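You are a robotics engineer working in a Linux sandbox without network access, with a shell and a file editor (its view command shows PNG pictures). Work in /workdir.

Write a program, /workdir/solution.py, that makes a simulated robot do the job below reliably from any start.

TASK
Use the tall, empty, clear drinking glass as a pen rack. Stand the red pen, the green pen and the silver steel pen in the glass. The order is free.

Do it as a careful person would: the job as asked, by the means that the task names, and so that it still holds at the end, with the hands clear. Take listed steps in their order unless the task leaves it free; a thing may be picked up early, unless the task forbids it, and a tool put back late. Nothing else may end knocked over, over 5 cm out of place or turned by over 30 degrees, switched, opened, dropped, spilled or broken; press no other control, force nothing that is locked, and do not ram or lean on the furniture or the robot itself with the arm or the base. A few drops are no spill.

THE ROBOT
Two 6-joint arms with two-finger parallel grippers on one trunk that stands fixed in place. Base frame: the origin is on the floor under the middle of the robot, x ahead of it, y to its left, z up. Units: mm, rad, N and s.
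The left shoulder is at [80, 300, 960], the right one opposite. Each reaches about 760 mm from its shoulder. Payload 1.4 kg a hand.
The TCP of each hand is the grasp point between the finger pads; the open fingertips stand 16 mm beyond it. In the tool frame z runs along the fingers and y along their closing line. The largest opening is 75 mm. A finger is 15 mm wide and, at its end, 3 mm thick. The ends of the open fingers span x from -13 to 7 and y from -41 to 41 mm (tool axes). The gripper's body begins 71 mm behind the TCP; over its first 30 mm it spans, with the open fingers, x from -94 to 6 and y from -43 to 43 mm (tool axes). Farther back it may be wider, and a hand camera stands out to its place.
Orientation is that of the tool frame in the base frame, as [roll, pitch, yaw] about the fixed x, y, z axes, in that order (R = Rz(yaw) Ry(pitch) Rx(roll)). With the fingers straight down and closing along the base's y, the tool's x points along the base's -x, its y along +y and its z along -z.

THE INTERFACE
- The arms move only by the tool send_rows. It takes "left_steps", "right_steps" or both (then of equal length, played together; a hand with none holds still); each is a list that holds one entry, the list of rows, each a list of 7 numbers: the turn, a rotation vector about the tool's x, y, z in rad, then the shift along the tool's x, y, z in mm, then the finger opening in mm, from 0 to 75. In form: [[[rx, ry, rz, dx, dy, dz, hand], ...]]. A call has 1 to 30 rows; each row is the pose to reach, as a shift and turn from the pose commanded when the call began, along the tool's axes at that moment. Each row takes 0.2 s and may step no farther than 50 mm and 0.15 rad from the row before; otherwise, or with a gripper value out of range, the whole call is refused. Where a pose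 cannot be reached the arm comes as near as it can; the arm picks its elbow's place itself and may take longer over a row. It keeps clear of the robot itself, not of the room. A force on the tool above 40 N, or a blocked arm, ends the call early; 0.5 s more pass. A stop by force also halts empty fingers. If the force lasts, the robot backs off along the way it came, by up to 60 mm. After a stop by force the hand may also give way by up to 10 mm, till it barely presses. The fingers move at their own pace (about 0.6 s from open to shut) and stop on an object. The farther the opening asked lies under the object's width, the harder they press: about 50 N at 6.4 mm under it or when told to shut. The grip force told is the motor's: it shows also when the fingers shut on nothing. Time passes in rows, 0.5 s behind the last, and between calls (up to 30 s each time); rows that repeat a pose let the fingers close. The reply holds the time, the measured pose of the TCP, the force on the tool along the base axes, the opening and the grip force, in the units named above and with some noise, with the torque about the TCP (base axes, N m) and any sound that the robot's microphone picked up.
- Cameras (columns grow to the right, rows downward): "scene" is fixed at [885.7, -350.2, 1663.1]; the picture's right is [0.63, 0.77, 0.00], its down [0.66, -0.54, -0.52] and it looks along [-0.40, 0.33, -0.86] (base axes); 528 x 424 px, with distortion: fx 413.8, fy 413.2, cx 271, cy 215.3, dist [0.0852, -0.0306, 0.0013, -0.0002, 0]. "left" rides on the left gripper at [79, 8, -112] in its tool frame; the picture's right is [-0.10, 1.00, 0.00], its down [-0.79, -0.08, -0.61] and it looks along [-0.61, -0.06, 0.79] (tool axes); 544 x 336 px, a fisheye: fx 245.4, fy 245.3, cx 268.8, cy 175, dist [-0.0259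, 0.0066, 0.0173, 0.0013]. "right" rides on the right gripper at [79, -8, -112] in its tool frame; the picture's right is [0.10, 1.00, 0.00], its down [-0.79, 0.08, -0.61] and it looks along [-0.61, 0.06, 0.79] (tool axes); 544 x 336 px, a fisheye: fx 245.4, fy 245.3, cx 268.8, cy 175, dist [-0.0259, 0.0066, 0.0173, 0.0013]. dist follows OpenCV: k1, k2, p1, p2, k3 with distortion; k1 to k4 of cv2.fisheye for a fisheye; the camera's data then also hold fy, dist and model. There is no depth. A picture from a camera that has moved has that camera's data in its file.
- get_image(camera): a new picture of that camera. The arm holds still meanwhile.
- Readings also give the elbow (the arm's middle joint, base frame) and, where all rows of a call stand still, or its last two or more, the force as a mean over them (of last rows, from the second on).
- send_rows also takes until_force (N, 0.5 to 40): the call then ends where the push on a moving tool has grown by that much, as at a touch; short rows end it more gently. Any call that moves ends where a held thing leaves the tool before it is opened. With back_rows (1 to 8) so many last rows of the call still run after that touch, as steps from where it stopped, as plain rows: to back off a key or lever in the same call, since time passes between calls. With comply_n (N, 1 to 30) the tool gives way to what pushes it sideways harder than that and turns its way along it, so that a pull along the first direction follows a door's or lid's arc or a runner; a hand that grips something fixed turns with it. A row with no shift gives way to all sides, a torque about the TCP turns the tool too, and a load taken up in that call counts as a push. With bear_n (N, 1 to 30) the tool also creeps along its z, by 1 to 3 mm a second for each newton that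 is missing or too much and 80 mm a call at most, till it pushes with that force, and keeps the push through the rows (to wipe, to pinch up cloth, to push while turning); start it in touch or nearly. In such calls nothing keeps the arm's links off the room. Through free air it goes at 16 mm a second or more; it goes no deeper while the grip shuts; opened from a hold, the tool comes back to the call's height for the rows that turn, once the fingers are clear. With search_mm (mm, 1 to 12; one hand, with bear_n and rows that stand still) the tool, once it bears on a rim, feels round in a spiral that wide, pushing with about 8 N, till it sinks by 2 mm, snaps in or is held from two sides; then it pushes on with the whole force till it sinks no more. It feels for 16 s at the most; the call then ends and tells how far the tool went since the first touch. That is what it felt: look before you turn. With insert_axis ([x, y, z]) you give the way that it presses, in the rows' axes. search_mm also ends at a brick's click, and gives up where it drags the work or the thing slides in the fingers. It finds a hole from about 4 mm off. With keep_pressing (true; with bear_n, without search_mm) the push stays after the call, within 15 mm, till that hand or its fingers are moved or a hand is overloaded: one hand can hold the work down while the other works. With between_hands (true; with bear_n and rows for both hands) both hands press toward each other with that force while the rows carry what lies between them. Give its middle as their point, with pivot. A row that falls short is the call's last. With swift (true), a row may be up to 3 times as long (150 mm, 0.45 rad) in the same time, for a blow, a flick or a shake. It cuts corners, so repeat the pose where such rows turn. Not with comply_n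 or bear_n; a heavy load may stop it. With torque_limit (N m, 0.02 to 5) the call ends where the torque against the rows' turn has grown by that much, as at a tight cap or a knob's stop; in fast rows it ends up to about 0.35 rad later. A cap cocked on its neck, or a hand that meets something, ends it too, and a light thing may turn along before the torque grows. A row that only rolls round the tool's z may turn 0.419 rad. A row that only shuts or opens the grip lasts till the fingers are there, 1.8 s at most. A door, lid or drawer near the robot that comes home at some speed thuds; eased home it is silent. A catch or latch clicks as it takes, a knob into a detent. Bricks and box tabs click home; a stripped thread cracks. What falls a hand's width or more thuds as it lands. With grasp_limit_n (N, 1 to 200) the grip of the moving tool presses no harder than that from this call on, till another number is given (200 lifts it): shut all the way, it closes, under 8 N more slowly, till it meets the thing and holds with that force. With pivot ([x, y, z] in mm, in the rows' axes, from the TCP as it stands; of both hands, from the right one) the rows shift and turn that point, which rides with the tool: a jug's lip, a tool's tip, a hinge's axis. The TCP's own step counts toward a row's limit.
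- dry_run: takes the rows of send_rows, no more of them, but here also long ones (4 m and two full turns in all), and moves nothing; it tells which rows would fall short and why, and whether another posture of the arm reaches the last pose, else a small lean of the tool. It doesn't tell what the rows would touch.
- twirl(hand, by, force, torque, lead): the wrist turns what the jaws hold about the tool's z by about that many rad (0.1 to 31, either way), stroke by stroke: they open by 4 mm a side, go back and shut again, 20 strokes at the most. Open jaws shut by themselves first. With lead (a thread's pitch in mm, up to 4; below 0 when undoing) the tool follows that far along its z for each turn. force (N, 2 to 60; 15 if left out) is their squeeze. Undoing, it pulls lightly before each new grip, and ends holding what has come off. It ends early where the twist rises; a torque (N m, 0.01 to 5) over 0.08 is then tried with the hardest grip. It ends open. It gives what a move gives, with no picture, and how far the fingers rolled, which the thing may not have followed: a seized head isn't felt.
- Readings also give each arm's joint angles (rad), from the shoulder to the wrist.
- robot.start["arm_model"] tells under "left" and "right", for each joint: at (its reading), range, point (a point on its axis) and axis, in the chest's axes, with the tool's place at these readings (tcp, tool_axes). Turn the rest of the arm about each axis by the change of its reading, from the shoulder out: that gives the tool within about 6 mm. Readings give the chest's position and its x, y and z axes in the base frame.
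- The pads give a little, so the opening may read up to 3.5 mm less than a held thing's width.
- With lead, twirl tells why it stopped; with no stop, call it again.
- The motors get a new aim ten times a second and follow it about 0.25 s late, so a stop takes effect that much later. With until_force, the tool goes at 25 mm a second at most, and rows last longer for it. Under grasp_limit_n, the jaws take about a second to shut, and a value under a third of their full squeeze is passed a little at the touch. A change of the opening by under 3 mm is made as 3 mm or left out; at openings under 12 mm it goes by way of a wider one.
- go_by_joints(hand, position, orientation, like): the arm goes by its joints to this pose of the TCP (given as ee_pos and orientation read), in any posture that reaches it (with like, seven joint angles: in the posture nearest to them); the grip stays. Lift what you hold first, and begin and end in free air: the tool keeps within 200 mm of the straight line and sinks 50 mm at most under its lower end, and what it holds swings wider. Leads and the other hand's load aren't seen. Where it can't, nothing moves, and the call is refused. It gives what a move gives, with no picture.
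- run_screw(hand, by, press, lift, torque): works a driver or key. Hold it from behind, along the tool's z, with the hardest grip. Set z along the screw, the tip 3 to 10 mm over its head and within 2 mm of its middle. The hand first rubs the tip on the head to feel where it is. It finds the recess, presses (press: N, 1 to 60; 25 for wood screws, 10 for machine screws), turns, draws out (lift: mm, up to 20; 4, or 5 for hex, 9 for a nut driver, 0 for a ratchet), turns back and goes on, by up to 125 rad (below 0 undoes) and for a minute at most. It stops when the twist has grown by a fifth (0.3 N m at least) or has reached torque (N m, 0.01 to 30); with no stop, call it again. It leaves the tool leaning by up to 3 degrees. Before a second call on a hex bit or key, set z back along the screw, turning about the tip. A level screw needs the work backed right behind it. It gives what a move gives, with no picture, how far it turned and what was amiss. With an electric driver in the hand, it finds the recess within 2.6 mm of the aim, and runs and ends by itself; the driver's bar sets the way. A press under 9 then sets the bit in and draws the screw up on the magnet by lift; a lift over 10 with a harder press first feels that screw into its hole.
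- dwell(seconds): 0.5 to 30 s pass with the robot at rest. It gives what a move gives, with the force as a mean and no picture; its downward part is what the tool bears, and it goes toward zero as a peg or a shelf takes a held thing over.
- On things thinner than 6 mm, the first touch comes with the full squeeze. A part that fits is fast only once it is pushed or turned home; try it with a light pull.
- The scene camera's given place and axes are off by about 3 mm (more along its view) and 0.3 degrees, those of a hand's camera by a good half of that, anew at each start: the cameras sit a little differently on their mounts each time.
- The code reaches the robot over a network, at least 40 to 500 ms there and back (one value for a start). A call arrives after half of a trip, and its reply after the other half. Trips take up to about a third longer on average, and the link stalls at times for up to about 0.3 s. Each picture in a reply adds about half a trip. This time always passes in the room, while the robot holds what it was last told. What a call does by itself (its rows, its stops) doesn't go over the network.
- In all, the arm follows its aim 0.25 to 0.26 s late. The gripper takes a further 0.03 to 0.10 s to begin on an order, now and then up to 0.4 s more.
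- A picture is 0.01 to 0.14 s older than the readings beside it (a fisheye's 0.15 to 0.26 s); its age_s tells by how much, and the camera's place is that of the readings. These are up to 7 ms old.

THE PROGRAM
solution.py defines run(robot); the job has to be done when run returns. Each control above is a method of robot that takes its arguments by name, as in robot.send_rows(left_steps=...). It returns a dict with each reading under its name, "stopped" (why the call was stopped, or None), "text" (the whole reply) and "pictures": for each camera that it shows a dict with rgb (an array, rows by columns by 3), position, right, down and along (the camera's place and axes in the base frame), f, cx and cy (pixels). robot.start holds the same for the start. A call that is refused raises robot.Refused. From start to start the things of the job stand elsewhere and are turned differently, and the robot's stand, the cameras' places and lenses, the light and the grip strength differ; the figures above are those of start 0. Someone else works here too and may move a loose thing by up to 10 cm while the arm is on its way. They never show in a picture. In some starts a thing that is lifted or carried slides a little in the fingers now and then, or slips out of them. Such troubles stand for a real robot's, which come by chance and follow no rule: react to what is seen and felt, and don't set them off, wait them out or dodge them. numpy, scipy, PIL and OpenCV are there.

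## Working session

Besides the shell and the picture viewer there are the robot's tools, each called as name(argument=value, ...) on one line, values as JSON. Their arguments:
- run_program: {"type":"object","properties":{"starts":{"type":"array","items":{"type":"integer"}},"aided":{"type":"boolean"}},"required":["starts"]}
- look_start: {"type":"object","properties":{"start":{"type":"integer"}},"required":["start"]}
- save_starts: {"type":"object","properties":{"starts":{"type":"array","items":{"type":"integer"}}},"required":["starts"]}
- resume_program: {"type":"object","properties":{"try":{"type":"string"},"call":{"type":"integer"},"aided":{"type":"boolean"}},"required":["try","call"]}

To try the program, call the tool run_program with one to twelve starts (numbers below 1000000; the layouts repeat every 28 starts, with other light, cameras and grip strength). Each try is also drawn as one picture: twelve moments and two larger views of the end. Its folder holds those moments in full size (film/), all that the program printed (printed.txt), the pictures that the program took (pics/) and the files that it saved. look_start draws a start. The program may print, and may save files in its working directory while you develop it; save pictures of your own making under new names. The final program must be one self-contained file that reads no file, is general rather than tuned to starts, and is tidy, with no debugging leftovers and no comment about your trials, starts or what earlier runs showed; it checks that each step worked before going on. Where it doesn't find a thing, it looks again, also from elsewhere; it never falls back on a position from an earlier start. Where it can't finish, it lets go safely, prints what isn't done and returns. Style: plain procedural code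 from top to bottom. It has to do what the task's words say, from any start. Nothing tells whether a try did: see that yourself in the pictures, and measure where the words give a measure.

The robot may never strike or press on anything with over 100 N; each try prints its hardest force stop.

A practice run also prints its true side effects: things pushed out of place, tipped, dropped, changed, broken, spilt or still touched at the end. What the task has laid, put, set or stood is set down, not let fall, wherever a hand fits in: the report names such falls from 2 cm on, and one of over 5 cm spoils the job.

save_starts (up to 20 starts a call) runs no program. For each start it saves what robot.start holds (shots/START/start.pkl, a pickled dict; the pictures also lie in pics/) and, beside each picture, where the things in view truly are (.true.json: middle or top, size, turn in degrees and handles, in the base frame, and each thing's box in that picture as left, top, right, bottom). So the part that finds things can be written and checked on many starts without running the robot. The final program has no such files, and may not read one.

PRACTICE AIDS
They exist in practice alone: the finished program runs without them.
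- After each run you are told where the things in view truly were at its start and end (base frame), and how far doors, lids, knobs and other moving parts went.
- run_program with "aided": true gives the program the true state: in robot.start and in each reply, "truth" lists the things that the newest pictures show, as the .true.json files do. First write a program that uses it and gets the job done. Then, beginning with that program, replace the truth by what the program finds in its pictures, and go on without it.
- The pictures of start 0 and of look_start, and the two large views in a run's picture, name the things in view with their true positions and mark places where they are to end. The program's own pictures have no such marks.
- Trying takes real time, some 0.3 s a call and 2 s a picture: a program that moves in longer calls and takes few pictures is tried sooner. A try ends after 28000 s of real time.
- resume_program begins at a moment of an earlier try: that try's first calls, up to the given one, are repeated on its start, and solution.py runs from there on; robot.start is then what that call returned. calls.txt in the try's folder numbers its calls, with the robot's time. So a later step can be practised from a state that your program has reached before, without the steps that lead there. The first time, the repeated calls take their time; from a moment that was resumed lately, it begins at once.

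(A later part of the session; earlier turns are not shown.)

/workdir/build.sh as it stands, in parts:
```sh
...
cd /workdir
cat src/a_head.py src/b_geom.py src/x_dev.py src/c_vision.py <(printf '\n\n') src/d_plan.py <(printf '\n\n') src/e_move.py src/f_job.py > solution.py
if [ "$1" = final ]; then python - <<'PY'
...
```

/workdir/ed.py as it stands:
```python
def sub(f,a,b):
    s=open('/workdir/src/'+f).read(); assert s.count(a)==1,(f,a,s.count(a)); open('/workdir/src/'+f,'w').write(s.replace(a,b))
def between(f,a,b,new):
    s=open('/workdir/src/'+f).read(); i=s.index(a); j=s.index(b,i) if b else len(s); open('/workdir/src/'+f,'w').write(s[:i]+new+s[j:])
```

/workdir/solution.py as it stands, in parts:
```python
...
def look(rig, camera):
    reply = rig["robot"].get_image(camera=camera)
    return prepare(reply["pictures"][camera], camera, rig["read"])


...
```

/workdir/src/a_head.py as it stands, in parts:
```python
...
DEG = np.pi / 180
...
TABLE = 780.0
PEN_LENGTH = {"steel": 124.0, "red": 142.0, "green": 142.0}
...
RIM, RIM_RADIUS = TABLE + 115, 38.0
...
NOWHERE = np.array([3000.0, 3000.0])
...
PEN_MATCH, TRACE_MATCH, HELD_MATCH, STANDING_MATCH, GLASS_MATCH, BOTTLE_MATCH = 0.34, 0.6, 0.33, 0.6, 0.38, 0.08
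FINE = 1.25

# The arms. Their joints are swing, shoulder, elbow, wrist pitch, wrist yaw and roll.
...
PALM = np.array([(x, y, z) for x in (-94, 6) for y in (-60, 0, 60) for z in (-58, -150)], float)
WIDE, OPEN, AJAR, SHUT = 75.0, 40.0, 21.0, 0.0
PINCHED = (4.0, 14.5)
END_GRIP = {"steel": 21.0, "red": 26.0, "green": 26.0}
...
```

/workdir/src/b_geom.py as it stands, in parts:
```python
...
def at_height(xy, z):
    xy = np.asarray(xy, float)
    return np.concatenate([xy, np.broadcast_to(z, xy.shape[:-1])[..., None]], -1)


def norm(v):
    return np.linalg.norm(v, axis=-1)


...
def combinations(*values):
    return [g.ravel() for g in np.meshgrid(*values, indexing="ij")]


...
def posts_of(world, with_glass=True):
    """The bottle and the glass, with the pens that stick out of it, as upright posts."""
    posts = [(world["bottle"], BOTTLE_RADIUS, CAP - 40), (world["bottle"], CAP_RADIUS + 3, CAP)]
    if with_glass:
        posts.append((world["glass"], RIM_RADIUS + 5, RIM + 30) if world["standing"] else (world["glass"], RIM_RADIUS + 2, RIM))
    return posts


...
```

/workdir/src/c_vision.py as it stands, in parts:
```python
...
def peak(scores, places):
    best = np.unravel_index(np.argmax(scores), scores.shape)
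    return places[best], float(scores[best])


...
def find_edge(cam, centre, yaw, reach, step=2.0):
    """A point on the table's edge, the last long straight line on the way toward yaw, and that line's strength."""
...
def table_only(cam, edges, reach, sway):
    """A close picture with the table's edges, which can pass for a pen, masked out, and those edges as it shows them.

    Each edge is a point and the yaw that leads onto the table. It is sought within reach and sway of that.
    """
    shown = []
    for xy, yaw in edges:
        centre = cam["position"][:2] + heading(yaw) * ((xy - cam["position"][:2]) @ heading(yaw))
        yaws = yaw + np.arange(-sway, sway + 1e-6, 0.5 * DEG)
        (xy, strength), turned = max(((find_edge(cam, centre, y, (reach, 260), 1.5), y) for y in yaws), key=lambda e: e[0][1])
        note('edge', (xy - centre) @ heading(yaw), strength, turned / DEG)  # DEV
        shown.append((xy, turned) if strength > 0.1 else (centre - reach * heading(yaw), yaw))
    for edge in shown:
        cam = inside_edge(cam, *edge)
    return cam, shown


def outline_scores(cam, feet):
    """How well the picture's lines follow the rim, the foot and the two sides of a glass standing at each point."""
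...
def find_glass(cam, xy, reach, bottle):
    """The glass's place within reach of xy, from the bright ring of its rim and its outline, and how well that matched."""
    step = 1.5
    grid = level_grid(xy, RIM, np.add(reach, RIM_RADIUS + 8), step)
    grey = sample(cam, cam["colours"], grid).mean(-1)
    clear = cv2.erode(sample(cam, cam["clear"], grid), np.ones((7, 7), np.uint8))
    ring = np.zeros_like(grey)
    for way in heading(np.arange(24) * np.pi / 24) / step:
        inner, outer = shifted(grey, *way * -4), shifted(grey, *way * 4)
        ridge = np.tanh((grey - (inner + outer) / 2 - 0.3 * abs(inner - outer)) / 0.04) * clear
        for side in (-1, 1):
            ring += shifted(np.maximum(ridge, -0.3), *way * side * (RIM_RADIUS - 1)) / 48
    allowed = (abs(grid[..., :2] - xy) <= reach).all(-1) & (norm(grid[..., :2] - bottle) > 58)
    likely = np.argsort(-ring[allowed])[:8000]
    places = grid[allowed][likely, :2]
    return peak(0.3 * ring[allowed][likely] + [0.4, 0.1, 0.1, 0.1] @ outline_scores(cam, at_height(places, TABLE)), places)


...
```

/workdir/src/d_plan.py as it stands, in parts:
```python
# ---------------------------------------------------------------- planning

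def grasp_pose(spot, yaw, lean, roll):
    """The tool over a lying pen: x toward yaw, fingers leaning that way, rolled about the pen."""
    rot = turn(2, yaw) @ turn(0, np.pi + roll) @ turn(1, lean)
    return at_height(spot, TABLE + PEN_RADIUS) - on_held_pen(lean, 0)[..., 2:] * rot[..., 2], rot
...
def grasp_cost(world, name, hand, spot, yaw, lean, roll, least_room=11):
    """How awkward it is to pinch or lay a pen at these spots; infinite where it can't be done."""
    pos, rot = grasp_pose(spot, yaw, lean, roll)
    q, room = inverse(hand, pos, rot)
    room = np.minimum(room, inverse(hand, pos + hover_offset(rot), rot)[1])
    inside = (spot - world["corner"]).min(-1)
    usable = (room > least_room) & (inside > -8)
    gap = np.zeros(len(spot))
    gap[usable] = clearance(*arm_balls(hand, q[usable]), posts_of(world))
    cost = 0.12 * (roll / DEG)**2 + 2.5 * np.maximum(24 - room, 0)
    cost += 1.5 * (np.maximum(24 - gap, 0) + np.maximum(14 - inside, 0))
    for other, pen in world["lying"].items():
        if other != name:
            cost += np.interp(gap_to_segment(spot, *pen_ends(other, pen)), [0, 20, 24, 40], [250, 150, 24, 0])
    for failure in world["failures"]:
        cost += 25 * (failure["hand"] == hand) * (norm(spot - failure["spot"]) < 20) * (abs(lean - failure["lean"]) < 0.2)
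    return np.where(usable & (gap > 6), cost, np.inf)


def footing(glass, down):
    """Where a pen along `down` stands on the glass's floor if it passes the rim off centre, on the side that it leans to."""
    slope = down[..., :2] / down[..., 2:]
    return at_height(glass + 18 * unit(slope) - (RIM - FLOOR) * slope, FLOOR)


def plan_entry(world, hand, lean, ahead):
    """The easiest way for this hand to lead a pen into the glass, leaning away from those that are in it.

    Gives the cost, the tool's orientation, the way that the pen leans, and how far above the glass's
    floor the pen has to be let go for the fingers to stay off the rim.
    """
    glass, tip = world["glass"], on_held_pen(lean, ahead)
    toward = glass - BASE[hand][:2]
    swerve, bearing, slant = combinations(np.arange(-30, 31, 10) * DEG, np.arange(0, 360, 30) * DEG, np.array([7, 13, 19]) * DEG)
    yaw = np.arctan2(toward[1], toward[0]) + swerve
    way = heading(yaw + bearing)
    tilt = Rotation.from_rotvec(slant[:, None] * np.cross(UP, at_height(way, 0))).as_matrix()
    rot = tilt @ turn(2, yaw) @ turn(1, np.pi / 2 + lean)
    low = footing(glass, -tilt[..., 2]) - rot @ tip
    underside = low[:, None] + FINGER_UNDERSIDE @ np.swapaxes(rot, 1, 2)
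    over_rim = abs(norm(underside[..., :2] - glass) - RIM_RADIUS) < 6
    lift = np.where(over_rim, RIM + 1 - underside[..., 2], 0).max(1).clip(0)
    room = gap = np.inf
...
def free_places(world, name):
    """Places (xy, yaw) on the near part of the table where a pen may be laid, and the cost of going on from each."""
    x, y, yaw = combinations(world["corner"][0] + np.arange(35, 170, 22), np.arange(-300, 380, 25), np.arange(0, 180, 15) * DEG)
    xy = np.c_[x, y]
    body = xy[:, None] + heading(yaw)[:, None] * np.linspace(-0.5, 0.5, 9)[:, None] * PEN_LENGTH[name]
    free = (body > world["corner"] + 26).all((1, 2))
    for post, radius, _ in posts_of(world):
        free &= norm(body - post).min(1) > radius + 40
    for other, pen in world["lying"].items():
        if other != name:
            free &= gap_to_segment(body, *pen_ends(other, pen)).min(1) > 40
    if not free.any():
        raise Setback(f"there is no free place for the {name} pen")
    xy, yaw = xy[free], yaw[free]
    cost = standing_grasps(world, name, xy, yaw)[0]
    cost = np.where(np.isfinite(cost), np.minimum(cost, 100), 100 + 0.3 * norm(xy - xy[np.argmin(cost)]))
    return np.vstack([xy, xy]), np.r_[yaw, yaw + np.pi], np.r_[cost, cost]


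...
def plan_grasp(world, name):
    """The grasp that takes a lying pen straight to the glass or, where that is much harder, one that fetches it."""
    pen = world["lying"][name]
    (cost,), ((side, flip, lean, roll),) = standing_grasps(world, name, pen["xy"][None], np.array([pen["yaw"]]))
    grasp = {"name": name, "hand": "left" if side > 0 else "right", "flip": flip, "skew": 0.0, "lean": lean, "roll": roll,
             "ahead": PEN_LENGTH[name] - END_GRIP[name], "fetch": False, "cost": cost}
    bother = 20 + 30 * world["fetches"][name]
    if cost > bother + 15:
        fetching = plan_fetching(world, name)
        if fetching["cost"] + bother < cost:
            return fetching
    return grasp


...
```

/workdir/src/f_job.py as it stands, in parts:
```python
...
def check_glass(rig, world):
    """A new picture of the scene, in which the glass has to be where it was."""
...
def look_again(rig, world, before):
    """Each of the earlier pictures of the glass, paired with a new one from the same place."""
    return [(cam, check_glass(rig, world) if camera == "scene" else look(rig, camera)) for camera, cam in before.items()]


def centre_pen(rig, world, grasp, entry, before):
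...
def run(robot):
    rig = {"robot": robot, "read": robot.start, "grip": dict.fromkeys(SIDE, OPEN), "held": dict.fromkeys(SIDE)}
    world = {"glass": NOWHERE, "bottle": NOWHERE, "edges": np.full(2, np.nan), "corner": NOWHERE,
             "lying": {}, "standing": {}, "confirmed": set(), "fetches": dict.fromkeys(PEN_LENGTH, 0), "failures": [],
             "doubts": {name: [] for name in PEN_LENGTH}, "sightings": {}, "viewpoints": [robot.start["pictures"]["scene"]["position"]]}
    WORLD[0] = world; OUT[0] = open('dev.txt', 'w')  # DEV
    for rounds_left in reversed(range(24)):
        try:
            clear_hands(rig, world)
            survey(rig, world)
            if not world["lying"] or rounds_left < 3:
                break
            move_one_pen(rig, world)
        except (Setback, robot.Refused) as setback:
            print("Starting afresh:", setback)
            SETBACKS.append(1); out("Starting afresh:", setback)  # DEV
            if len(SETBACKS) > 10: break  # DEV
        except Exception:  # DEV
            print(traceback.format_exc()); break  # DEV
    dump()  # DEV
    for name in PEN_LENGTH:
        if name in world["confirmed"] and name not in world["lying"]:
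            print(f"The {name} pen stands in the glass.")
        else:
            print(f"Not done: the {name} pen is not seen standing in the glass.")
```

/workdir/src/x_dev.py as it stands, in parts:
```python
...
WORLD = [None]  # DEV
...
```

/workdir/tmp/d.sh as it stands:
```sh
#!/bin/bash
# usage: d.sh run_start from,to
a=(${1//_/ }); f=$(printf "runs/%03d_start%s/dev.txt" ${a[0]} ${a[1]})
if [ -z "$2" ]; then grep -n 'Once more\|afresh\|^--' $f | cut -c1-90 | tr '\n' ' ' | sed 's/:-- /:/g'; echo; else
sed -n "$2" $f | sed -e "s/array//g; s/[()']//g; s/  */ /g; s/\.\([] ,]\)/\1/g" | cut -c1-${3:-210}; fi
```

```bash
cd /workdir && cat > tmp/edit2.py <<'E'
import sys; sys.path.insert(0,'.')
from ed import *
sub('b_geom.py','''        posts.append((world["glass"], RIM_RADIUS + 5, RIM + 30) if world["standing"] else (world["glass"], RIM_RADIUS + 2, RIM))
''','''        wider, higher = (5, 30) if world["standing"] else (2, 0)
        posts.append((world["glass"], RIM_RADIUS + wider, RIM + higher))
''')
sub('c_vision.py','''        yaws = yaw + np.arange(-sway, sway + 1e-6, 0.5 * DEG)
        (xy, strength), turned = max(((find_edge(cam, centre, y, (reach, 260), 1.5), y) for y in yaws), key=lambda e: e[0][1])
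''','''        yaws = yaw + np.arange(-sway, sway + 1e-6, 0.5 * DEG)
        lines = [(*find_edge(cam, centre, turned, (reach, 260), 1.5), turned) for turned in yaws]
        xy, strength, turned = max(lines, key=lambda line: line[1])
''')
sub('c_vision.py','''The glass's place within reach of xy, from the bright ring of its rim and its outline, and how well that matched.''','''The glass's place within reach of xy, from its bright rim and its outline, and how well that matched.''')
sub('c_vision.py','''    return peak(0.3 * ring[allowed][likely] + [0.4, 0.1, 0.1, 0.1] @ outline_scores(cam, at_height(places, TABLE)), places)
''','''    outline = [0.4, 0.1, 0.1, 0.1] @ outline_scores(cam, at_height(places, TABLE))
    return peak(0.3 * ring[allowed][likely] + outline, places)
''')
sub('d_plan.py','''        cost += 25 * (failure["hand"] == hand) * (norm(spot - failure["spot"]) < 20) * (abs(lean - failure["lean"]) < 0.2)
''','''        if failure["hand"] == hand:
            cost += 25 * (norm(spot - failure["spot"]) < 20) * (abs(lean - failure["lean"]) < 0.2)
''')
sub('d_plan.py','''Where a pen along `down` stands on the glass's floor if it passes the rim off centre, on the side that it leans to.''','''Where a pen along `down` stands on the glass's floor if it passes the rim on the side that it leans to.''')
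sub('d_plan.py','''    swerve, bearing, slant = combinations(np.arange(-30, 31, 10) * DEG, np.arange(0, 360, 30) * DEG, np.array([7, 13, 19]) * DEG)
''','''    swerve, bearing, slant = np.radians(combinations(np.arange(-30, 31, 10), np.arange(0, 360, 30), [7, 13, 19]))
''')
sub('d_plan.py','''    x, y, yaw = combinations(world["corner"][0] + np.arange(35, 170, 22), np.arange(-300, 380, 25), np.arange(0, 180, 15) * DEG)
    xy = np.c_[x, y]
''','''    depth, y, yaw = combinations(np.arange(35, 170, 22), np.arange(-300, 380, 25), np.arange(0, 180, 15) * DEG)
    xy = np.c_[world["corner"][0] + depth, y]
''')
sub('d_plan.py','''    grasp = {"name": name, "hand": "left" if side > 0 else "right", "flip": flip, "skew": 0.0, "lean": lean, "roll": roll,
             "ahead": PEN_LENGTH[name] - END_GRIP[name], "fetch": False, "cost": cost}
''','''    grasp = {"name": name, "hand": "left" if side > 0 else "right", "flip": flip, "skew": 0.0, "lean": lean,
             "roll": roll, "ahead": PEN_LENGTH[name] - END_GRIP[name], "fetch": False, "cost": cost}
''')
sub('f_job.py','''    return [(cam, check_glass(rig, world) if camera == "scene" else look(rig, camera)) for camera, cam in before.items()]
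''','''    return [(cam, check_glass(rig, world) if camera == "scene" else look(rig, camera))
            for camera, cam in before.items()]
''')
between('f_job.py','''    world = {"glass": NOWHERE''','''    WORLD[0] = world''','''    world = {
        "glass": NOWHERE, "bottle": NOWHERE,
        "edges": np.full(2, np.nan),                      # the table's near and right edges, as far as they are seen
        "corner": NOWHERE,                                # how far the table is known to reach on those sides
        "lying": {},                                      # each pen on the table, as its middle and yaw
        "standing": {},                                   # each pen let go in the glass, as the way that it leans
        "confirmed": set(),                               # those of them that were then seen standing there
        "fetches": dict.fromkeys(PEN_LENGTH, 0),          # how often each pen has been laid elsewhere
        "failures": [],                                   # grasps that did not work
        "doubts": {name: [] for name in PEN_LENGTH},      # places where a pen was matched to no avail
        "sightings": {},                                  # where a hand saw a pen that was matched elsewhere
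        "viewpoints": [robot.start["pictures"]["scene"]["position"]],  # places from which no further view is needed
    }
''')
sub('a_head.py','''FINE = 1.25
''','''FINE = 1.25  # grid step for upright pens
''')
sub('a_head.py','''WIDE, OPEN, AJAR, SHUT = 75.0, 40.0, 21.0, 0.0
''','''
# Finger openings, the range that they read when they hold a pen, and how far from its end a pen is held.
WIDE, OPEN, AJAR, SHUT = 75.0, 40.0, 21.0, 0.0
''')
sub('d_plan.py','''# ---------------------------------------------------------------- planning
''','''# ---------------------------------------------------------------- planning
# A grasp names the pen and the hand. Its "flip" (0 or pi) picks the end of the pen that lies ahead of the fingers and
# "ahead" is the length of that part. "skew" turns the tool about the upright, "lean" tips it along the pen and "roll"
# about it. With "fetch" the pen is only to be brought to a handier place.
''')
E
python3 tmp/edit2.py && ./build.sh final && grep -cE '.{121,}' solution.py; sed -n 1,70p solution.py; tail -60 solution.py; ./build.sh
```

```text
 1327  8942 67258 solution.py
0
"""Stand the red, the green and the steel pen in the drinking glass.

A pen is pinched near one end, swung upright, led into the glass under the eyes of the scene camera
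and of the other hand, lowered to the glass's floor and let go. A pen that lies out of reach of that
grasp is first laid down nearer to the robot. Units are mm and rad, in the base frame unless noted.
"""
import cv2
import numpy as np
from scipy.spatial.transform import Rotation

DEG = np.pi / 180
UP = np.array([0.0, 0.0, 1.0])

# The things on the table. The short pen comes first, while the rim is still free for the fingers.
TABLE = 780.0
PEN_LENGTH = {"steel": 124.0, "red": 142.0, "green": 142.0}
PEN_RADIUS = 5.0
RIM, RIM_RADIUS = TABLE + 115, 38.0
FLOOR, FOOT_RADIUS = TABLE + 9, 31.0
CAP, CAP_RADIUS, BOTTLE_RADIUS = TABLE + 216, 16.0, 33.0
NOWHERE = np.array([3000.0, 3000.0])

# Where to search, and the least scores that count as a find.
WORK_CENTRE, WORK_REACH = np.array([590.0, 30.0]), np.array([280.0, 440.0])
LOOKOUTS = [("left", 270, 140, -0.2), ("right", 270, -140, 0.2), ("right", 400, -370, 0.6), ("left", 400, 350, -0.6)]
PEN_MATCH, TRACE_MATCH, HELD_MATCH, STANDING_MATCH, GLASS_MATCH, BOTTLE_MATCH = 0.34, 0.6, 0.33, 0.6, 0.38, 0.08
FINE = 1.25  # grid step for upright pens

# The arms. Their joints are swing, shoulder, elbow, wrist pitch, wrist yaw and roll.
SIDE = {"left": 1.0, "right": -1.0}
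OTHER = {"left": "right", "right": "left"}
BASE = {"left": np.array([60.0, 300.0, 960.0]), "right": np.array([60.0, -300.0, 960.0])}
SHOULDER, UPPER_ARM, FOREARM, FOREARM_BEND, WRIST_LINK = 20.0, 264.0, 252.2, 0.2402, 74.0
WRIST_TO_TCP = np.array([44.0, 0.0, 166.3])
JOINT_LOW = np.array([-1.6, -1.4, 0.24, -1.536, -1.536, -2.059])
JOINT_HIGH = np.array([1.6, 2.059, 3.0, 1.536, 1.536, 2.059])
SIDEWAYS_LIMIT = 590.0

# The hand, in tool axes: its camera, balls (x, y, z, r) that cover it, and corners of its parts.
HAND_CAMERA = np.array([79.0, 0.0, -112.0])
HAND_BALLS = np.array(
    [(x, side * y, z, r) for side in (-1, 1) for x, y, z, r in
     [(-8, 18, -20, 14), (-32, 18, -38, 15), (-3, 30, -55, 10), (-45, 30, -58, 12),
      (-84, 30, -62, 10), (-4, 33, -88, 12), (-84, 33, -88, 12)]]
    + [(-44, 0, -120, 33), (-44, 0, -166, 36), (40, 0, -120, 10), (87, 0, -122, 24)], float)
FINGER = np.array([(7, 0, 16), (7, 3, 16), (-13, 0, 16), (6, 20, -37), (6, 25, -64), (6, 0, -64),
                   (-94, 0, -58), (-94, 25, -58)], float)
FINGER_UNDERSIDE = np.array([(7, side * y, z) for side in (-1, 1) for z in range(-60, 17, 4)
                             for y in (5, 18 - 0.3 * z)])
PALM = np.array([(x, y, z) for x in (-94, 6) for y in (-60, 0, 60) for z in (-58, -150)], float)

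# Finger openings, the range that they read when they hold a pen, and how far from its end a pen is held.
WIDE, OPEN, AJAR, SHUT = 75.0, 40.0, 21.0, 0.0
PINCHED = (4.0, 14.5)
END_GRIP = {"steel": 21.0, "red": 26.0, "green": 26.0}


class Setback(Exception):
    """A step did not work, and the job has to be looked at afresh."""


# ---------------------------------------------------------------- geometry

def turn(axis, angle):
    """Rotation matrices about the x, y or z axis (0, 1, 2)."""
    angle = np.asarray(angle, float)
    i, j = (axis + 1) % 3, (axis + 2) % 3
    rot = np.zeros(angle.shape + (3, 3))
    rot[..., axis, axis] = 1
    rot[..., i, i] = rot[..., j, j] = np.cos(angle)
                return grasp
            world["doubts"][name].append(world["lying"][name]["match"])
    raise Setback("no pen lies within reach")


def move_one_pen(rig, world):
    """Stand the next pen in the glass, or bring it to a handier place."""
    grasp = choose_grasp(world)
    if grasp["fetch"]:
        pick(rig, world, grasp)
        lay(rig, world, grasp)
    else:
        before = post_watcher(rig, world, grasp)
        pick(rig, world, grasp)
        stand(rig, world, grasp, before)
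        confirm(rig, world, grasp, before)


def clear_hands(rig, world):
    """Raise a hand that is down at the table, lay down a pen that is still held, and take both hands aside."""
    rig["read"] = rig["robot"].dwell(seconds=1.0)
    for hand in SIDE:
        pos, rot = tool_pose(rig, hand)
        if pos[2] < TABLE + 40:
            withdraw(rig, hand, hover_offset(rot))
        if rig["held"][hand]:
            lay(rig, world, rig["held"][hand])
    for hand in SIDE:
        park(rig, world, hand)


def run(robot):
    rig = {"robot": robot, "read": robot.start, "grip": dict.fromkeys(SIDE, OPEN), "held": dict.fromkeys(SIDE)}
    world = {
        "glass": NOWHERE, "bottle": NOWHERE,
        "edges": np.full(2, np.nan),                      # the table's near and right edges, as far as they are seen
        "corner": NOWHERE,                                # how far the table is known to reach on those sides
        "lying": {},                                      # each pen on the table, as its middle and yaw
        "standing": {},                                   # each pen let go in the glass, as the way that it leans
        "confirmed": set(),                               # those of them that were then seen standing there
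        "fetches": dict.fromkeys(PEN_LENGTH, 0),          # how often each pen has been laid elsewhere
        "failures": [],                                   # grasps that did not work
        "doubts": {name: [] for name in PEN_LENGTH},      # places where a pen was matched to no avail
        "sightings": {},                                  # where a hand saw a pen that was matched elsewhere
        "viewpoints": [robot.start["pictures"]["scene"]["position"]],  # places from which no further view is needed
    }
    for rounds_left in reversed(range(24)):
        try:
            clear_hands(rig, world)
            survey(rig, world)
            if not world["lying"] or rounds_left < 3:
                break
            move_one_pen(rig, world)
        except (Setback, robot.Refused) as setback:
            print("Starting afresh:", setback)
    for name in PEN_LENGTH:
        if name in world["confirmed"] and name not in world["lying"]:
            print(f"The {name} pen stands in the glass.")
        else:
            print(f"Not done: the {name} pen is not seen standing in the glass.")
 1389  9428 70878 solution.py
```

run_program(starts=[208,209,210,211,212,213,214,215,216,217,218,219], aided=true)

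```text
start 208: the program ran to its end; ended at 483 s after 326 calls; force stops 0; side effects: none; picture: runs/021_start208/film.png
truly, at the start (base frame, mm): pen middle [537.0, 325.0, 785.0], turned 43.0 degrees; drinking glass middle [628.0, 88.0, 838.0], turned -144.0 degrees; pen middle [654.0, -93.0, 785.0], turned -88.0 degrees; steel pen middle [470.0, -51.0, 785.0], turned -120.0 degrees; sponge middle [725.0, 615.0, 796.0]; foil pouch middle [730.0, 490.0, 782.0], turned -86.0 degrees
truly, at the end (base frame, mm): pen middle [617.0, 96.0, 854.0], turned -157.0 degrees; drinking glass middle [628.0, 88.0, 838.0], turned -144.0 degrees; pen middle [616.0, 83.0, 855.0], turned -134.0 degrees; steel pen middle [629.0, 79.0, 844.0], turned 173.0 degrees
truly, parts that move: sealer arm turns from 0 (shut) to 24 (open) degrees: -0 at the start, -0 to -0 on the way, -0 at the end; top bench pedestal drawer slides from 0 (shut) to 455 (open) mm: 0 at the start, 0 to 0 on the way, 0 at the end
Starting afresh: the green pen lies too far from where it was seen
Starting afresh: the green pen lies too far from where it was seen
The steel pen stands in the glass.
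The red pen stands in the glass.
The green pen stands in the glass.

start 209: the program ran to its end; ended at 423 s after 256 calls; force stops 0; side effects: none; picture: runs/021_start209/film.png
truly, at the start (base frame, mm): pen middle [514.0, 93.0, 785.0], turned 85.0 degrees; drinking glass middle [592.0, 106.0, 838.0], turned -91.0 degrees; pen middle [608.0, -134.0, 785.0], turned 16.0 degrees; steel pen middle [425.0, 107.0, 785.0], turned 102.0 degrees; water bottle middle [720.0, 200.0, 886.0], turned -90.0 degrees; foil pouch middle [730.0, 330.0, 782.0], turned -95.0 degrees; lid middle [720.0, 200.0, 990.0], turned -90.0 degrees; foil pouch middle [730.0, 440.0, 782.0], turned -86.0 degrees; sponge middle [725.0, 565.0, 796.0]
truly, at the end (base frame, mm): pen middle [577.0, 120.0, 858.0], turned 131.0 degrees; drinking glass middle [592.0, 107.0, 838.0], turned -91.0 degrees; pen middle [572.0, 102.0, 858.0], turned 177.0 degrees; steel pen middle [593.0, 103.0, 844.0], turned 30.0 degrees
truly, parts that move: sealer arm turns from 0 (shut) to 24 (open) degrees: -0 at the start, -0 to -0 on the way, -0 at the end
The steel pen stands in the glass.
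The red pen stands in the glass.
The green pen stands in the glass.

start 210: the program ran to its end; ended at 348 s after 248 calls; force stops 0; side effects: none; picture: runs/021_start210/film.png
truly, at the start (base frame, mm): pen middle [495.0, 234.0, 785.0], turned 54.0 degrees; drinking glass middle [582.0, 51.0, 838.0], turned 76.0 degrees; pen middle [545.0, -136.0, 785.0], turned -86.0 degrees; steel pen middle [439.0, -86.0, 785.0], turned 121.0 degrees; water bottle middle [670.0, 250.0, 886.0], turned -90.0 degrees; lid middle [670.0, 250.0, 990.0], turned -90.0 degrees; foil pouch middle [680.0, 380.0, 782.0], turned -95.0 degrees; foil pouch middle [680.0, 490.0, 782.0], turned -86.0 degrees; sponge middle [675.0, 615.0, 796.0]
truly, at the end (base frame, mm): pen middle [556.0, 34.0, 858.0], turned 53.0 degrees; drinking glass middle [575.0, 46.0, 838.0], turned 74.0 degrees; pen middle [576.0, 50.0, 857.0], turned -124.0 degrees; steel pen middle [573.0, 43.0, 844.0], turned -9.0 degrees
truly, parts that move: sealer arm turns from 0 (shut) to 24 (open) degrees: -0 at the start, -0 to -0 on the way, -0 at the end
Once more: the green pen is held up in the glass
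Once more: the green pen is held up in the glass
The steel pen stands in the glass.
The red pen stands in the glass.
The green pen stands in the glass.

start 211: the program ran to its end; ended at 356 s after 242 calls; force stops 0; side effects: none; picture: runs/021_start211/film.png
truly, at the start (base frame, mm): pen middle [522.0, 167.0, 785.0], turned 115.0 degrees; drinking glass middle [649.0, -13.0, 838.0], turned 121.0 degrees; pen middle [464.0, -100.0, 785.0], turned -86.0 degrees; steel pen middle [409.0, 152.0, 785.0], turned -175.0 degrees; water bottle middle [670.0, 250.0, 886.0], turned -90.0 degrees; lid middle [670.0, 250.0, 990.0], turned -90.0 degrees; foil pouch middle [680.0, 380.0, 782.0], turned -95.0 degrees; foil pouch middle [680.0, 490.0, 782.0], turned -86.0 degrees; sponge middle [675.0, 615.0, 796.0]
truly, at the end (base frame, mm): pen middle [653.0, 8.0, 859.0], turned -102.0 degrees; drinking glass middle [645.0, -12.0, 838.0], turned 118.0 degrees; pen middle [626.0, -14.0, 858.0], turned -170.0 degrees; steel pen middle [648.0, -17.0, 844.0], turned 50.0 degrees
truly, parts that move: sealer arm turns from 0 (shut) to 24 (open) degrees: -0 at the start, -0 to -0 on the way, -0 at the end; cleaner start button slides from 0 (shut) to 2 (open) mm: -0 at the start, -0 to -0 on the way, -0 at the end
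Starting afresh: the steel pen is not under the hand
The steel pen stands in the glass.
The red pen stands in the glass.
The green pen stands in the glass.

start 212: the program ran to its end; ended at 516 s after 277 calls; force stops 0; side effects: none; picture: runs/021_start212/film.png
truly, at the start (base frame, mm): pen middle [494.0, 355.0, 785.0], turned 12.0 degrees; drinking glass middle [603.0, -60.0, 838.0], turned -129.0 degrees; pen middle [505.0, -56.0, 785.0], turned 98.0 degrees; steel pen middle [434.0, 44.0, 785.0], turned -105.0 degrees; water bottle middle [720.0, 250.0, 886.0], turned -90.0 degrees; lid middle [720.0, 250.0, 990.0], turned -90.0 degrees; foil pouch middle [730.0, 380.0, 782.0], turned -95.0 degrees; foil pouch middle [730.0, 490.0, 782.0], turned -86.0 degrees
truly, at the end (base frame, mm): pen middle [597.0, -42.0, 856.0], turned -33.0 degrees; drinking glass middle [602.0, -59.0, 838.0], turned -130.0 degrees; pen middle [585.0, -60.0, 856.0], turned 13.0 degrees; steel pen middle [605.0, -66.0, 844.0], turned -168.0 degrees
truly, parts that move: top bench pedestal drawer slides from 0 (shut) to 455 (open) mm: 0 at the start, 0 to 0 on the way, 0 at the end
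Once more: the pen has slipped out of the right hand
Starting afresh: the pen has slipped out of the right hand
The steel pen stands in the glass.
The red pen stands in the glass.
The green pen stands in the glass.

start 213: the program ran to its end; ended at 488 s after 352 calls; force stops 0; side effects: none; picture: runs/021_start213/film.png
truly, at the start (base frame, mm): pen middle [481.0, 213.0, 785.0], turned 148.0 degrees; drinking glass middle [679.0, -91.0, 838.0], turned 55.0 degrees; pen middle [541.0, -125.0, 785.0], turned -177.0 degrees; steel pen middle [518.0, 9.0, 785.0], turned -159.0 degrees; water bottle middle [720.0, 200.0, 886.0], turned -90.0 degrees; foil pouch middle [730.0, 330.0, 782.0], turned -95.0 degrees; lid middle [720.0, 200.0, 990.0], turned -90.0 degrees; foil pouch middle [730.0, 440.0, 782.0], turned -86.0 degrees; sponge middle [725.0, 565.0, 796.0]
truly, at the end (base frame, mm): pen middle [661.0, -97.0, 857.0], turned -22.0 degrees; drinking glass middle [679.0, -92.0, 838.0], turned 55.0 degrees; pen middle [666.0, -76.0, 858.0], turned 157.0 degrees; steel pen middle [672.0, -90.0, 845.0], turned 154.0 degrees
truly, parts that move: top bench pedestal drawer slides from 0 (shut) to 455 (open) mm: 0 at the start, 0 to 0 on the way, 0 at the end
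The steel pen stands in the glass.
The red pen stands in the glass.
The green pen stands in the glass.

start 214: the program ran to its end; ended at 499 s after 299 calls; force stops 0; side effects: none; picture: runs/021_start214/film.png
truly, at the start (base frame, mm): pen middle [602.0, 144.0, 785.0], turned 32.0 degrees; drinking glass middle [711.0, -10.0, 838.0], turned 40.0 degrees; pen middle [627.0, -105.0, 785.0], turned -9.0 degrees; steel pen middle [452.0, -73.0, 785.0], turned 125.0 degrees; water bottle middle [720.0, 200.0, 886.0], turned -90.0 degrees; foil pouch middle [730.0, 330.0, 782.0], turned -95.0 degrees; lid middle [720.0, 200.0, 990.0], turned -90.0 degrees; foil pouch middle [730.0, 440.0, 782.0], turned -86.0 degrees; sponge middle [725.0, 565.0, 796.0]
truly, at the end (base frame, mm): pen middle [695.0, -7.0, 857.0], turned 174.0 degrees; drinking glass middle [711.0, -12.0, 838.0], turned 38.0 degrees; pen middle [700.0, -30.0, 858.0], turned 45.0 degrees; steel pen middle [708.0, -3.0, 845.0], turned 150.0 degrees
truly, parts that move: sealer arm turns from 0 (shut) to 24 (open) degrees: -0 at the start, -0 to -0 on the way, -0 at the end
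Starting afresh: the steel pen lies too far from where it was seen
The steel pen stands in the glass.
The red pen stands in the glass.
The green pen stands in the glass.

start 215: the program ran to its end; ended at 351 s after 245 calls; force stops 0; side effects: none; picture: runs/021_start215/film.png
truly, at the start (base frame, mm): pen middle [577.0, 246.0, 785.0], turned 109.0 degrees; drinking glass middle [728.0, 104.0, 838.0], turned -161.0 degrees; pen middle [659.0, -161.0, 785.0], turned 177.0 degrees; steel pen middle [575.0, 10.0, 785.0], turned -152.0 degrees; water bottle middle [770.0, 250.0, 886.0], turned -90.0 degrees; lid middle [770.0, 250.0, 990.0], turned -90.0 degrees; foil pouch middle [780.0, 380.0, 782.0], turned -95.0 degrees; foil pouch middle [780.0, 490.0, 782.0], turned -86.0 degrees
truly, at the end (base frame, mm): pen middle [734.0, 119.0, 854.0], turned 133.0 degrees; drinking glass middle [728.0, 104.0, 838.0], turned -161.0 degrees; pen middle [737.0, 84.0, 858.0], turned 101.0 degrees; steel pen middle [719.0, 109.0, 847.0], turned -178.0 degrees
truly, parts that move: sealer arm turns from 0 (shut) to 24 (open) degrees: -0 at the start, -0 to -0 on the way, -0 at the end; top bench pedestal drawer slides from 0 (shut) to 455 (open) mm: 0 at the start, 0 to 0 on the way, 0 at the end
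The steel pen stands in the glass.
The red pen stands in the glass.
The green pen stands in the glass.

start 216: the program ran to its end; ended at 556 s after 342 calls; force stops 0; side effects: none; picture: runs/021_start216/film.png
truly, at the start (base frame, mm): pen middle [566.0, 14.0, 785.0], turned 15.0 degrees; drinking glass middle [710.0, 32.0, 838.0], turned -61.0 degrees; pen middle [695.0, -224.0, 785.0], turned -145.0 degrees; steel pen middle [589.0, -80.0, 785.0], turned 177.0 degrees; foil pouch middle [780.0, 280.0, 782.0], turned -95.0 degrees; water bottle middle [770.0, 150.0, 886.0], turned -90.0 degrees; foil pouch middle [780.0, 390.0, 782.0], turned -86.0 degrees; lid middle [770.0, 150.0, 990.0], turned -90.0 degrees; sponge middle [775.0, 515.0, 796.0]
truly, at the end (base frame, mm): pen middle [700.0, 52.0, 858.0], turned -52.0 degrees; drinking glass middle [710.0, 33.0, 838.0], turned -61.0 degrees; pen middle [692.0, 28.0, 858.0], turned 17.0 degrees; steel pen middle [722.0, 35.0, 851.0], turned 59.0 degrees
truly, parts that move: sealer arm turns from 0 (shut) to 24 (open) degrees: -0 at the start, -0 to -0 on the way, -0 at the end; top bench pedestal drawer slides from 0 (shut) to 455 (open) mm: 0 at the start, 0 to 0 on the way, 0 at the end
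Starting afresh: the red pen lies too far from where it was seen
The steel pen stands in the glass.
The red pen stands in the glass.
The green pen stands in the glass.

start 217: the program ran to its end; ended at 670 s after 392 calls; force stops 0; side effects: none; picture: runs/021_start217/film.png
truly, at the start (base frame, mm): pen middle [569.0, 335.0, 785.0], turned 175.0 degrees; drinking glass middle [775.0, 114.0, 838.0], turned 12.0 degrees; pen middle [587.0, -73.0, 785.0], turned 20.0 degrees; steel pen middle [560.0, 172.0, 785.0], turned -29.0 degrees
truly, at the end (base frame, mm): pen middle [773.0, 103.0, 853.0], turned -156.0 degrees; drinking glass middle [775.0, 114.0, 838.0], turned 12.0 degrees; pen middle [764.0, 109.0, 858.0], turned 176.0 degrees; steel pen middle [765.0, 124.0, 845.0], turned 31.0 degrees
truly, parts that move: sealer arm turns from 0 (shut) to 24 (open) degrees: -0 at the start, -0 to -0 on the way, -0 at the end; top bench pedestal drawer slides from 0 (shut) to 455 (open) mm: 0 at the start, 0 to 0 on the way, 0 at the end
Once more: the steel pen does not come to the middle of the glass
The steel pen stands in the glass.
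The red pen stands in the glass.
The green pen stands in the glass.

start 218: the program ran to its end; ended at 337 s after 250 calls; force stops 0; side effects: glass was pushed out of place; picture: runs/021_start218/film.png
truly, at the start (base frame, mm): pen middle [386.0, 121.0, 785.0], turned 113.0 degrees; drinking glass middle [672.0, -37.0, 838.0], turned -137.0 degrees; pen middle [475.0, -231.0, 785.0], turned -10.0 degrees; steel pen middle [407.0, -135.0, 785.0], turned -59.0 degrees; foil pouch middle [680.0, 280.0, 782.0], turned -95.0 degrees; water bottle middle [670.0, 150.0, 886.0], turned -90.0 degrees; foil pouch middle [680.0, 390.0, 782.0], turned -86.0 degrees; lid middle [670.0, 150.0, 990.0], turned -90.0 degrees; sponge middle [675.0, 515.0, 796.0]; beaker middle [820.0, 430.0, 841.0], turned -90.0 degrees
truly, at the end (base frame, mm): pen middle [725.0, -42.0, 859.0], turned -96.0 degrees; drinking glass middle [717.0, -64.0, 838.0], turned -143.0 degrees; pen middle [740.0, -58.0, 859.0], turned 29.0 degrees; steel pen middle [708.0, -73.0, 846.0], turned 171.0 degrees
truly, parts that move: sealer arm turns from 0 (shut) to 24 (open) degrees: -0 at the start, -0 to -0 on the way, -0 at the end
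Once more: the steel pen is held up in the glass
Once more: the glass has been moved
Once more: the steel pen is held up in the glass
The steel pen stands in the glass.
The red pen stands in the glass.
The green pen stands in the glass.

start 219: the program ran to its end; ended at 487 s after 340 calls; force stops 0; side effects: none; picture: runs/021_start219/film.png
truly, at the start (base frame, mm): pen middle [484.0, 289.0, 785.0], turned 153.0 degrees; drinking glass middle [706.0, -42.0, 838.0], turned -72.0 degrees; pen middle [508.0, -115.0, 785.0], turned 156.0 degrees; steel pen middle [450.0, -7.0, 785.0], turned 73.0 degrees; water bottle middle [670.0, 200.0, 886.0], turned -90.0 degrees; foil pouch middle [680.0, 330.0, 782.0], turned -95.0 degrees; lid middle [670.0, 200.0, 990.0], turned -90.0 degrees; foil pouch middle [680.0, 440.0, 782.0], turned -86.0 degrees; sponge middle [675.0, 565.0, 796.0]
truly, at the end (base frame, mm): pen middle [707.0, -61.0, 857.0], turned 69.0 degrees; drinking glass middle [706.0, -42.0, 838.0], turned -72.0 degrees; pen middle [692.0, -56.0, 858.0], turned 44.0 degrees; steel pen middle [687.0, -40.0, 850.0], turned -171.0 degrees
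truly, parts that move: sealer arm turns from 0 (shut) to 24 (open) degrees: -0 at the start, -0 to -0 on the way, -0 at the end
Once more: the steel pen does not come to the middle of the glass
Once more: the steel pen is held up in the glass
The steel pen stands in the glass.
The red pen stands in the glass.
The green pen stands in the glass.
```

```bash
cd /workdir && tmp/d.sh 21_218; sed -n '1,190p' runs/021_start218/dev.txt | sed -e "s/array//g; s/[()']//g; s/  */ /g; s/pen, \[[-0-9, ]*\], [-0-9]*, [-0-9]* //g; s/ open .*//" | cut -c1-150 | sed -n '4,17p;40,150p'
```

```text
3:survey 11:watch 18:hover steel 28:touch steel 42:shut steel 48:lifted 51:above steel 68:bottom steel 80:Once more: the steel pen is held up in the glass 81:lifted 84:above steel 90:Once more: the glass has been moved 91:lifted 94:above steel 118:bottom steel 128:Once more: the steel pen is held up in the glass 132:lifted 135:above steel 160:bottom steel 173:release steel 178:confirm steel 185:survey 193:watch 200:hover red 211:touch red 226:shut red 233:lifted 236:above red 254:bottom red 272:release red 277:confirm red 284:survey 292:watch 299:hover green 309:touch green 324:shut green 330:lifted 333:above green 357:bottom green 374:release green 379:confirm green 386:survey 
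 pic 0 scene drink, [672, -37, 838], -137, 0 steel, [407, -135, 785], -59, 0
 bottle [668. 148.] 0.48 [ 358. -296.]
 glass [671. -37.5] 0.88
 red {xy: [383.5, 117.5], yaw: 1.97, score: 0.75}
 green {xy: [ 472.5, -228.5], yaw: 6.16, score: 0.77}
 steel {xy: [ 406., -135.], yaw: 2.13, score: 0.78}
 {name: steel, hand: right, flip: 0.0, skew: 0.0, lean: 0.17, roll: 0.0, ahead: 103.0, fetch: False, cost: 3.56}
-- watch
 l t 18.6 21 [ 312.2 -330.7 92.5] [-1.8 1.7 5.7] at [550.9, 99.8, 1048.4] F [-7.3, 2.5, -4.3]
 l t 20.8 2 [-0. -0. -0.] [0.1 0. 0. ] at [551.3, 99.5, 1048.8] F [-6.0, 1.4, -3.5]
 pic 1 left drink, [672, -37, 838], -137, 0 steel, [407, -135, 785], -59, 0
 pic 2 scene drink, [672, -37, 838], -137, 0 steel, [407, -135, 785], -59, 0
 glass 0.92 [0. 0.] 0.92
 aimed [ 5. -1. 7.] -4.0 0.72 0.23
 close {xy: [ 391.38, -122.58], yaw: 2.15, score: 0.98} [1.82 1.62] 2.0 0.4
 miss 0.82 -2.74 2.0 True -0.28
-- shut steel
 r t 44.6 2 [0. 0. 0.] [-3.2 -1. -0.3] at [409.7, -162.1, 797.3] F [0.8, -1.1, 8.5]
 r t 45.9 2 [0. 0. 0.] [-2.8 -1.3 -0.6] at [406.9, -163.4, 796.7] F [0.6, -2.2, 8.3]
 r t 47.1 2 [0. 0. 0.] [-1.2 -0.7 -0.1] at [405.7, -164.1, 796.6] F [0.0, -2.0, 7.0]
 r t 48.1 2 [ 0. 0. 20.] [ -0.8 1.7 -19.9] at [404.9, -162.4, 796.7] F [1.5, -0.4, -2.5]
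 r t 49.5 4 [ 2.3 -3.9 45.6] [ 0.5 4. -1. ] at [407.7, -162.3, 841.3] F [-2.0, -0.5, -2.0]
-- lifted
 pic 5 scene drink, [672, -37, 838], -137, 0 steel, [398, -138, 830], -62, 9
 glass 0.92 [0. 0.] 0.92
-- above steel
 [0.92 0.39] 0.0 0.0
 r t 58.3 30 [263.6 125.9 215.6] [-1.9 -2.9 10.3] at [669.7, -40.1, 1067.0] F [-9.1, -4.7, -2.8]
 r t 60.2 1 [ 1.9 2.8 -10.5] [-0.5 -1. 0.9] at [671.1, -38.2, 1057.6] F [-1.9, -1.8, -0.5]
 pic 6 scene drink, [672, -37, 838], -137, 0 steel, [664, -31, 1053], -8, 86
 glass 0.92 [0. 0.] 0.92
 pic 7 left drink, [672, -37, 838], -137, 0 steel, [664, -31, 1053], -8, 86
 held [0.63 0.8 ] [-10.5 -12. -37.5] [ 3.98 0.83 -0.5 ]
 lean -2.45
 centre [-15.47 5.77 69.43] 3.9
 r t 63.2 6 [ 15.5 -5.8 -69.4] [0.1 2.9 5.8] at [686.7, -41.1, 994.0] F [1.1, 2.0, 2.4]
 pic 8 scene drink, [672, -37, 838], -137, 0 steel, [678, -32, 990], -9, 86
 glass 0.78 [0. 0.] 0.78
 pic 9 left drink, [672, -37, 838], -137, 0 steel, [678, -32, 990], -9, 86
 held [0.45 0.65] [ 1.5 -1.5 -6. ] [ 0.77 1.57 -0.08]
 lean -1.7
 centre [ 1.27 5.24 11.64] 5.24
-- bottom steel
 r t 66.6 2 [ -0.9 -3.7 -20. ] [ 0.6 0.7 -0.2] at [686.4, -44.1, 973.7] F [0.7, 0.1, 2.7]
 r t 67.6 2 [ -0.5 -1.7 -20. ] [ 1.4 -0.2 -0.6] at [687.3, -46.0, 953.1] F [-0.3, 0.8, 1.9]
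 r t 68.7 2 [ 0. 0. -20.] [-0.5 0.1 -0.4] at [686.8, -45.9, 932.7] F [-3.5, -0.8, 1.0]
 r t 69.7 2 [ 1.8 -0.4 -20. ] [1.2 1. 0.3] at [689.8, -45.3, 913.0] F [-1.2, -0.3, 1.4]
 r t 70.7 2 [ 0. -0. -20.] [-0.5 -0.1 -0.5] at [689.3, -45.4, 892.5] F [-4.1, -1.5, 2.5]
 r t 71.7 2 [ 2.1 -0.8 -12.3] [-1.3 0. -4. ] at [690.1, -46.2, 876.2] F [-1.8, 0.1, 1.0]
 r t 72.5 1 [ 2.4 -0.2 -6. ] [-0.1 0.1 4. ] at [692.4, -46.3, 874.2] F [-8.8, -3.4, 1.5]
 r t 73.3 1 [ 0. 0. -6.] [2.9 0.6 6.1] at [695.3, -45.7, 874.3] F [-3.7, -1.2, 2.6]
 r t 74.3 1 [-2.2 -1. -6. ] [2.3 1.5 6.4] at [695.4, -45.2, 874.7] F [4.6, 2.1, 1.7]
 r t 75.3 2 [ 0. -0. 12.] [ 0.3 -0.5 -12. ] at [695.7, -45.7, 874.7] F [-0.5, 1.3, -0.9]
 height 23.33 0.0
Once more: the steel pen is held up in the glass
-- lifted
 pic 10 scene drink, [672, -37, 838], -137, 0 steel, [688, -36, 872], -32, 88
 glass 0.28 [1.5 1.5] 0.28
-- above steel
 [0.92 0.39] 0.0 0.0
 r t 79.8 15 [-24.1 8.5 182. ] [ 3.1 0.2 -17.7] at [674.7, -37.0, 1039.0] F [4.6, 1.6, 0.3]
 r t 82.0 2 [-2.9 -0.5 17.6] [-0.5 -1.3 -1.1] at [671.1, -38.5, 1055.6] F [4.6, 1.3, -0.5]
 pic 11 scene drink, [719, -65, 838], -142, 0 steel, [664, -31, 1051], -2, 86
 glass -0.04 [ 46.5 -27. ] 0.88
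Once more: the glass has been moved
-- lifted
 pic 12 scene drink, [719, -65, 838], -142, 0 steel, [664, -31, 1051], -2, 86
 glass 0.88 [0. 0.] 0.88
-- above steel
 [ 0.34 -0.94] 11.92 10.7
 r t 84.5 4 [ 39.2 -42.3 -0.4] [-2.3 0.3 19.7] at [708.0, -80.5, 1074.9] F [-1.3, 1.0, 0.9]
 r t 86.6 2 [ 2.2 -0. -19.6] [-1.2 0.6 1.9] at [709.1, -80.2, 1057.1] F [2.5, 1.1, 2.5]
 pic 13 scene drink, [719, -65, 838], -142, 0 steel, [700, -69, 1057], -90, 94
 glass 0.88 [-1.5 0. ] 0.88
 pic 14 left drink, [719, -65, 838], -142, 0 steel, [700, -69, 1056], -90, 94
 held [0.53 0.73] [-10.5 -18. -40.5] [ 3.35 -0.82 -0.23]
 lean -3.16
 centre [-16.97 14.13 74.35] 3.6
 r t 89.9 7 [ 17. -14.1 -74.3] [-0.8 0.3 -3.4] at [725.3, -94.0, 979.4] F [-7.6, -2.0, 0.9]
 pic 15 scene drink, [719, -65, 838], -142, 0 steel, [717, -83, 979], -87, 94
 glass 0.81 [-1.5 0. ] 0.81
 pic 16 left drink, [719, -65, 838], -142, 0 steel, [717, -83, 979], -87, 94
 held [0.49 0.64] [ -9. -6. -18.] [-9.67 2.68 0.17]
 lean -14.11
 centre [-12.02 1.12 14.61] 6.86
 r t 93.8 5 [ 6.5 0.4 -11.9] [ 1.3 -0.4 2. ] at [733.1, -94.0, 969.3] F [2.1, -0.1, 0.8]
 pic 17 scene drink, [719, -65, 838], -142, 0 steel, [726, -86, 971], -124, 98
 glass 0.82 [-1.5 0. ] 0.82
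 pic 18 left drink, [719, -65, 838], -142, 0 steel, [726, -86, 970], -124, 98
 held [0.32 0.76] [ 6. -1.5 4.5] [5.26 4.62 0.3 ]
 lean -7.03
 centre [ 5.63 3.8 -2.1 ] 6.85
-- bottom steel
 r t 97.2 2 [ -3.9 -2.7 -20. ] [1. 1.6 0.4] at [730.2, -95.1, 949.6] F [5.2, 1.9, 1.2]
 r t 98.2 2 [ -2.3 -0.9 -20. ] [ 0.1 -0.5 -0.5] at [728.0, -96.5, 929.1] F [0.6, 0.0, 1.4]
 r t 99.2 2 [ -0.8 1.4 -20. ] [ 0. -1.4 -0.5] at [727.2, -96.5, 908.6] F [0.3, 0.7, 1.3]
 r t 100.2 2 [ -0.4 2.7 -20. ] [-0.3 -2. -5.7] at [726.5, -95.8, 882.9] F [-2.3, -1.0, 2.0]
 r t 101.0 1 [ 0.5 3. -6. ] [ 0.7 -0.9 0.8] at [727.7, -93.7, 877.7] F [-5.0, -2.7, 2.4]
 r t 101.9 1 [-0.6 1.8 -6. ] [1.6 0.4 5.7] at [728.7, -91.5, 877.4] F [-8.8, -2.9, 4.2]
 r t 102.7 1 [-1.8 0.2 -6. ] [2.2 0.3 5.9] at [729.1, -91.0, 877.3] F [-3.9, -1.9, 2.3]
 r t 103.8 2 [ 0. 0. 12.] [ -0.3 0.2 -11.8] at [728.8, -90.8, 877.5] F [5.7, 0.1, -2.1]
 height 37.14 11.92
Once more: the steel pen is held up in the glass
 r t 104.8 2 [ 0. 0. 20.] [ -3. -0. -12.8] at [725.8, -90.8, 884.7] F [5.2, 1.0, -3.4]
 r t 108.4 15 [ 3. -0. 169.1] [-0.3 1.8 -8.7] at [728.5, -89.0, 1045.1] F [-0.4, -0.9, -3.6]
 r t 110.4 1 [ 0.3 -1.8 8.3] [-1.7 0.7 2.9] at [727.1, -90.1, 1056.7] F [0.8, 0.3, -2.8]
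-- lifted
 pic 19 scene drink, [719, -65, 838], -142, 0 steel, [719, -82, 1057], -121, 97
 glass 0.88 [-1.5 0. ] 0.88
-- above steel
 [ 0.34 -0.94] 11.92 10.7
 r t 112.2 2 [-16.8 9.3 -1.5] [ 2.2 -2.1 3.8] at [712.5, -82.9, 1059.0] F [-4.3, -2.0, -2.9]
 r t 113.1 1 [-2.2 2.1 -3.8] [0.7 0.1 2.4] at [711.0, -80.7, 1057.6] F [5.2, 1.3, -0.4]
 pic 20 scene drink, [719, -65, 838], -142, 0 steel, [703, -72, 1057], -90, 94
 glass 0.88 [-1.5 0. ] 0.88
 pic 21 left drink, [719, -65, 838], -142, 0 steel, [703, -72, 1057], -90, 94
 held [0.53 0.77] [-10.5 -16.5 -42. ] [ 2.45 0.09 -0.08]
 lean -3.56
 centre [-14.48 12.1 76.17] 2.62
 r t 116.2 7 [ 14.5 -12.1 -76.2] [-3.5 3.2 17.1] at [722.0, -89.6, 998.5] F [1.1, 0.2, 1.5]
 r t 118.2 1 [ 3.5 -3.1 -8.5] [-0.4 0.5 -1.3] at [725.1, -92.3, 988.6] F [4.2, 2.3, 1.5]
 pic 22 scene drink, [719, -65, 838], -142, 0 steel, [717, -81, 989], -93, 95
 glass 0.81 [-1.5 0. ] 0.81
 pic 23 left drink, [719, -65, 838], -142, 0 steel, [717, -81, 989], -93, 95
 held [0.42 0.59] [ -6. -7.5 -13.5] [-6.88 4.62 0.5 ]
```

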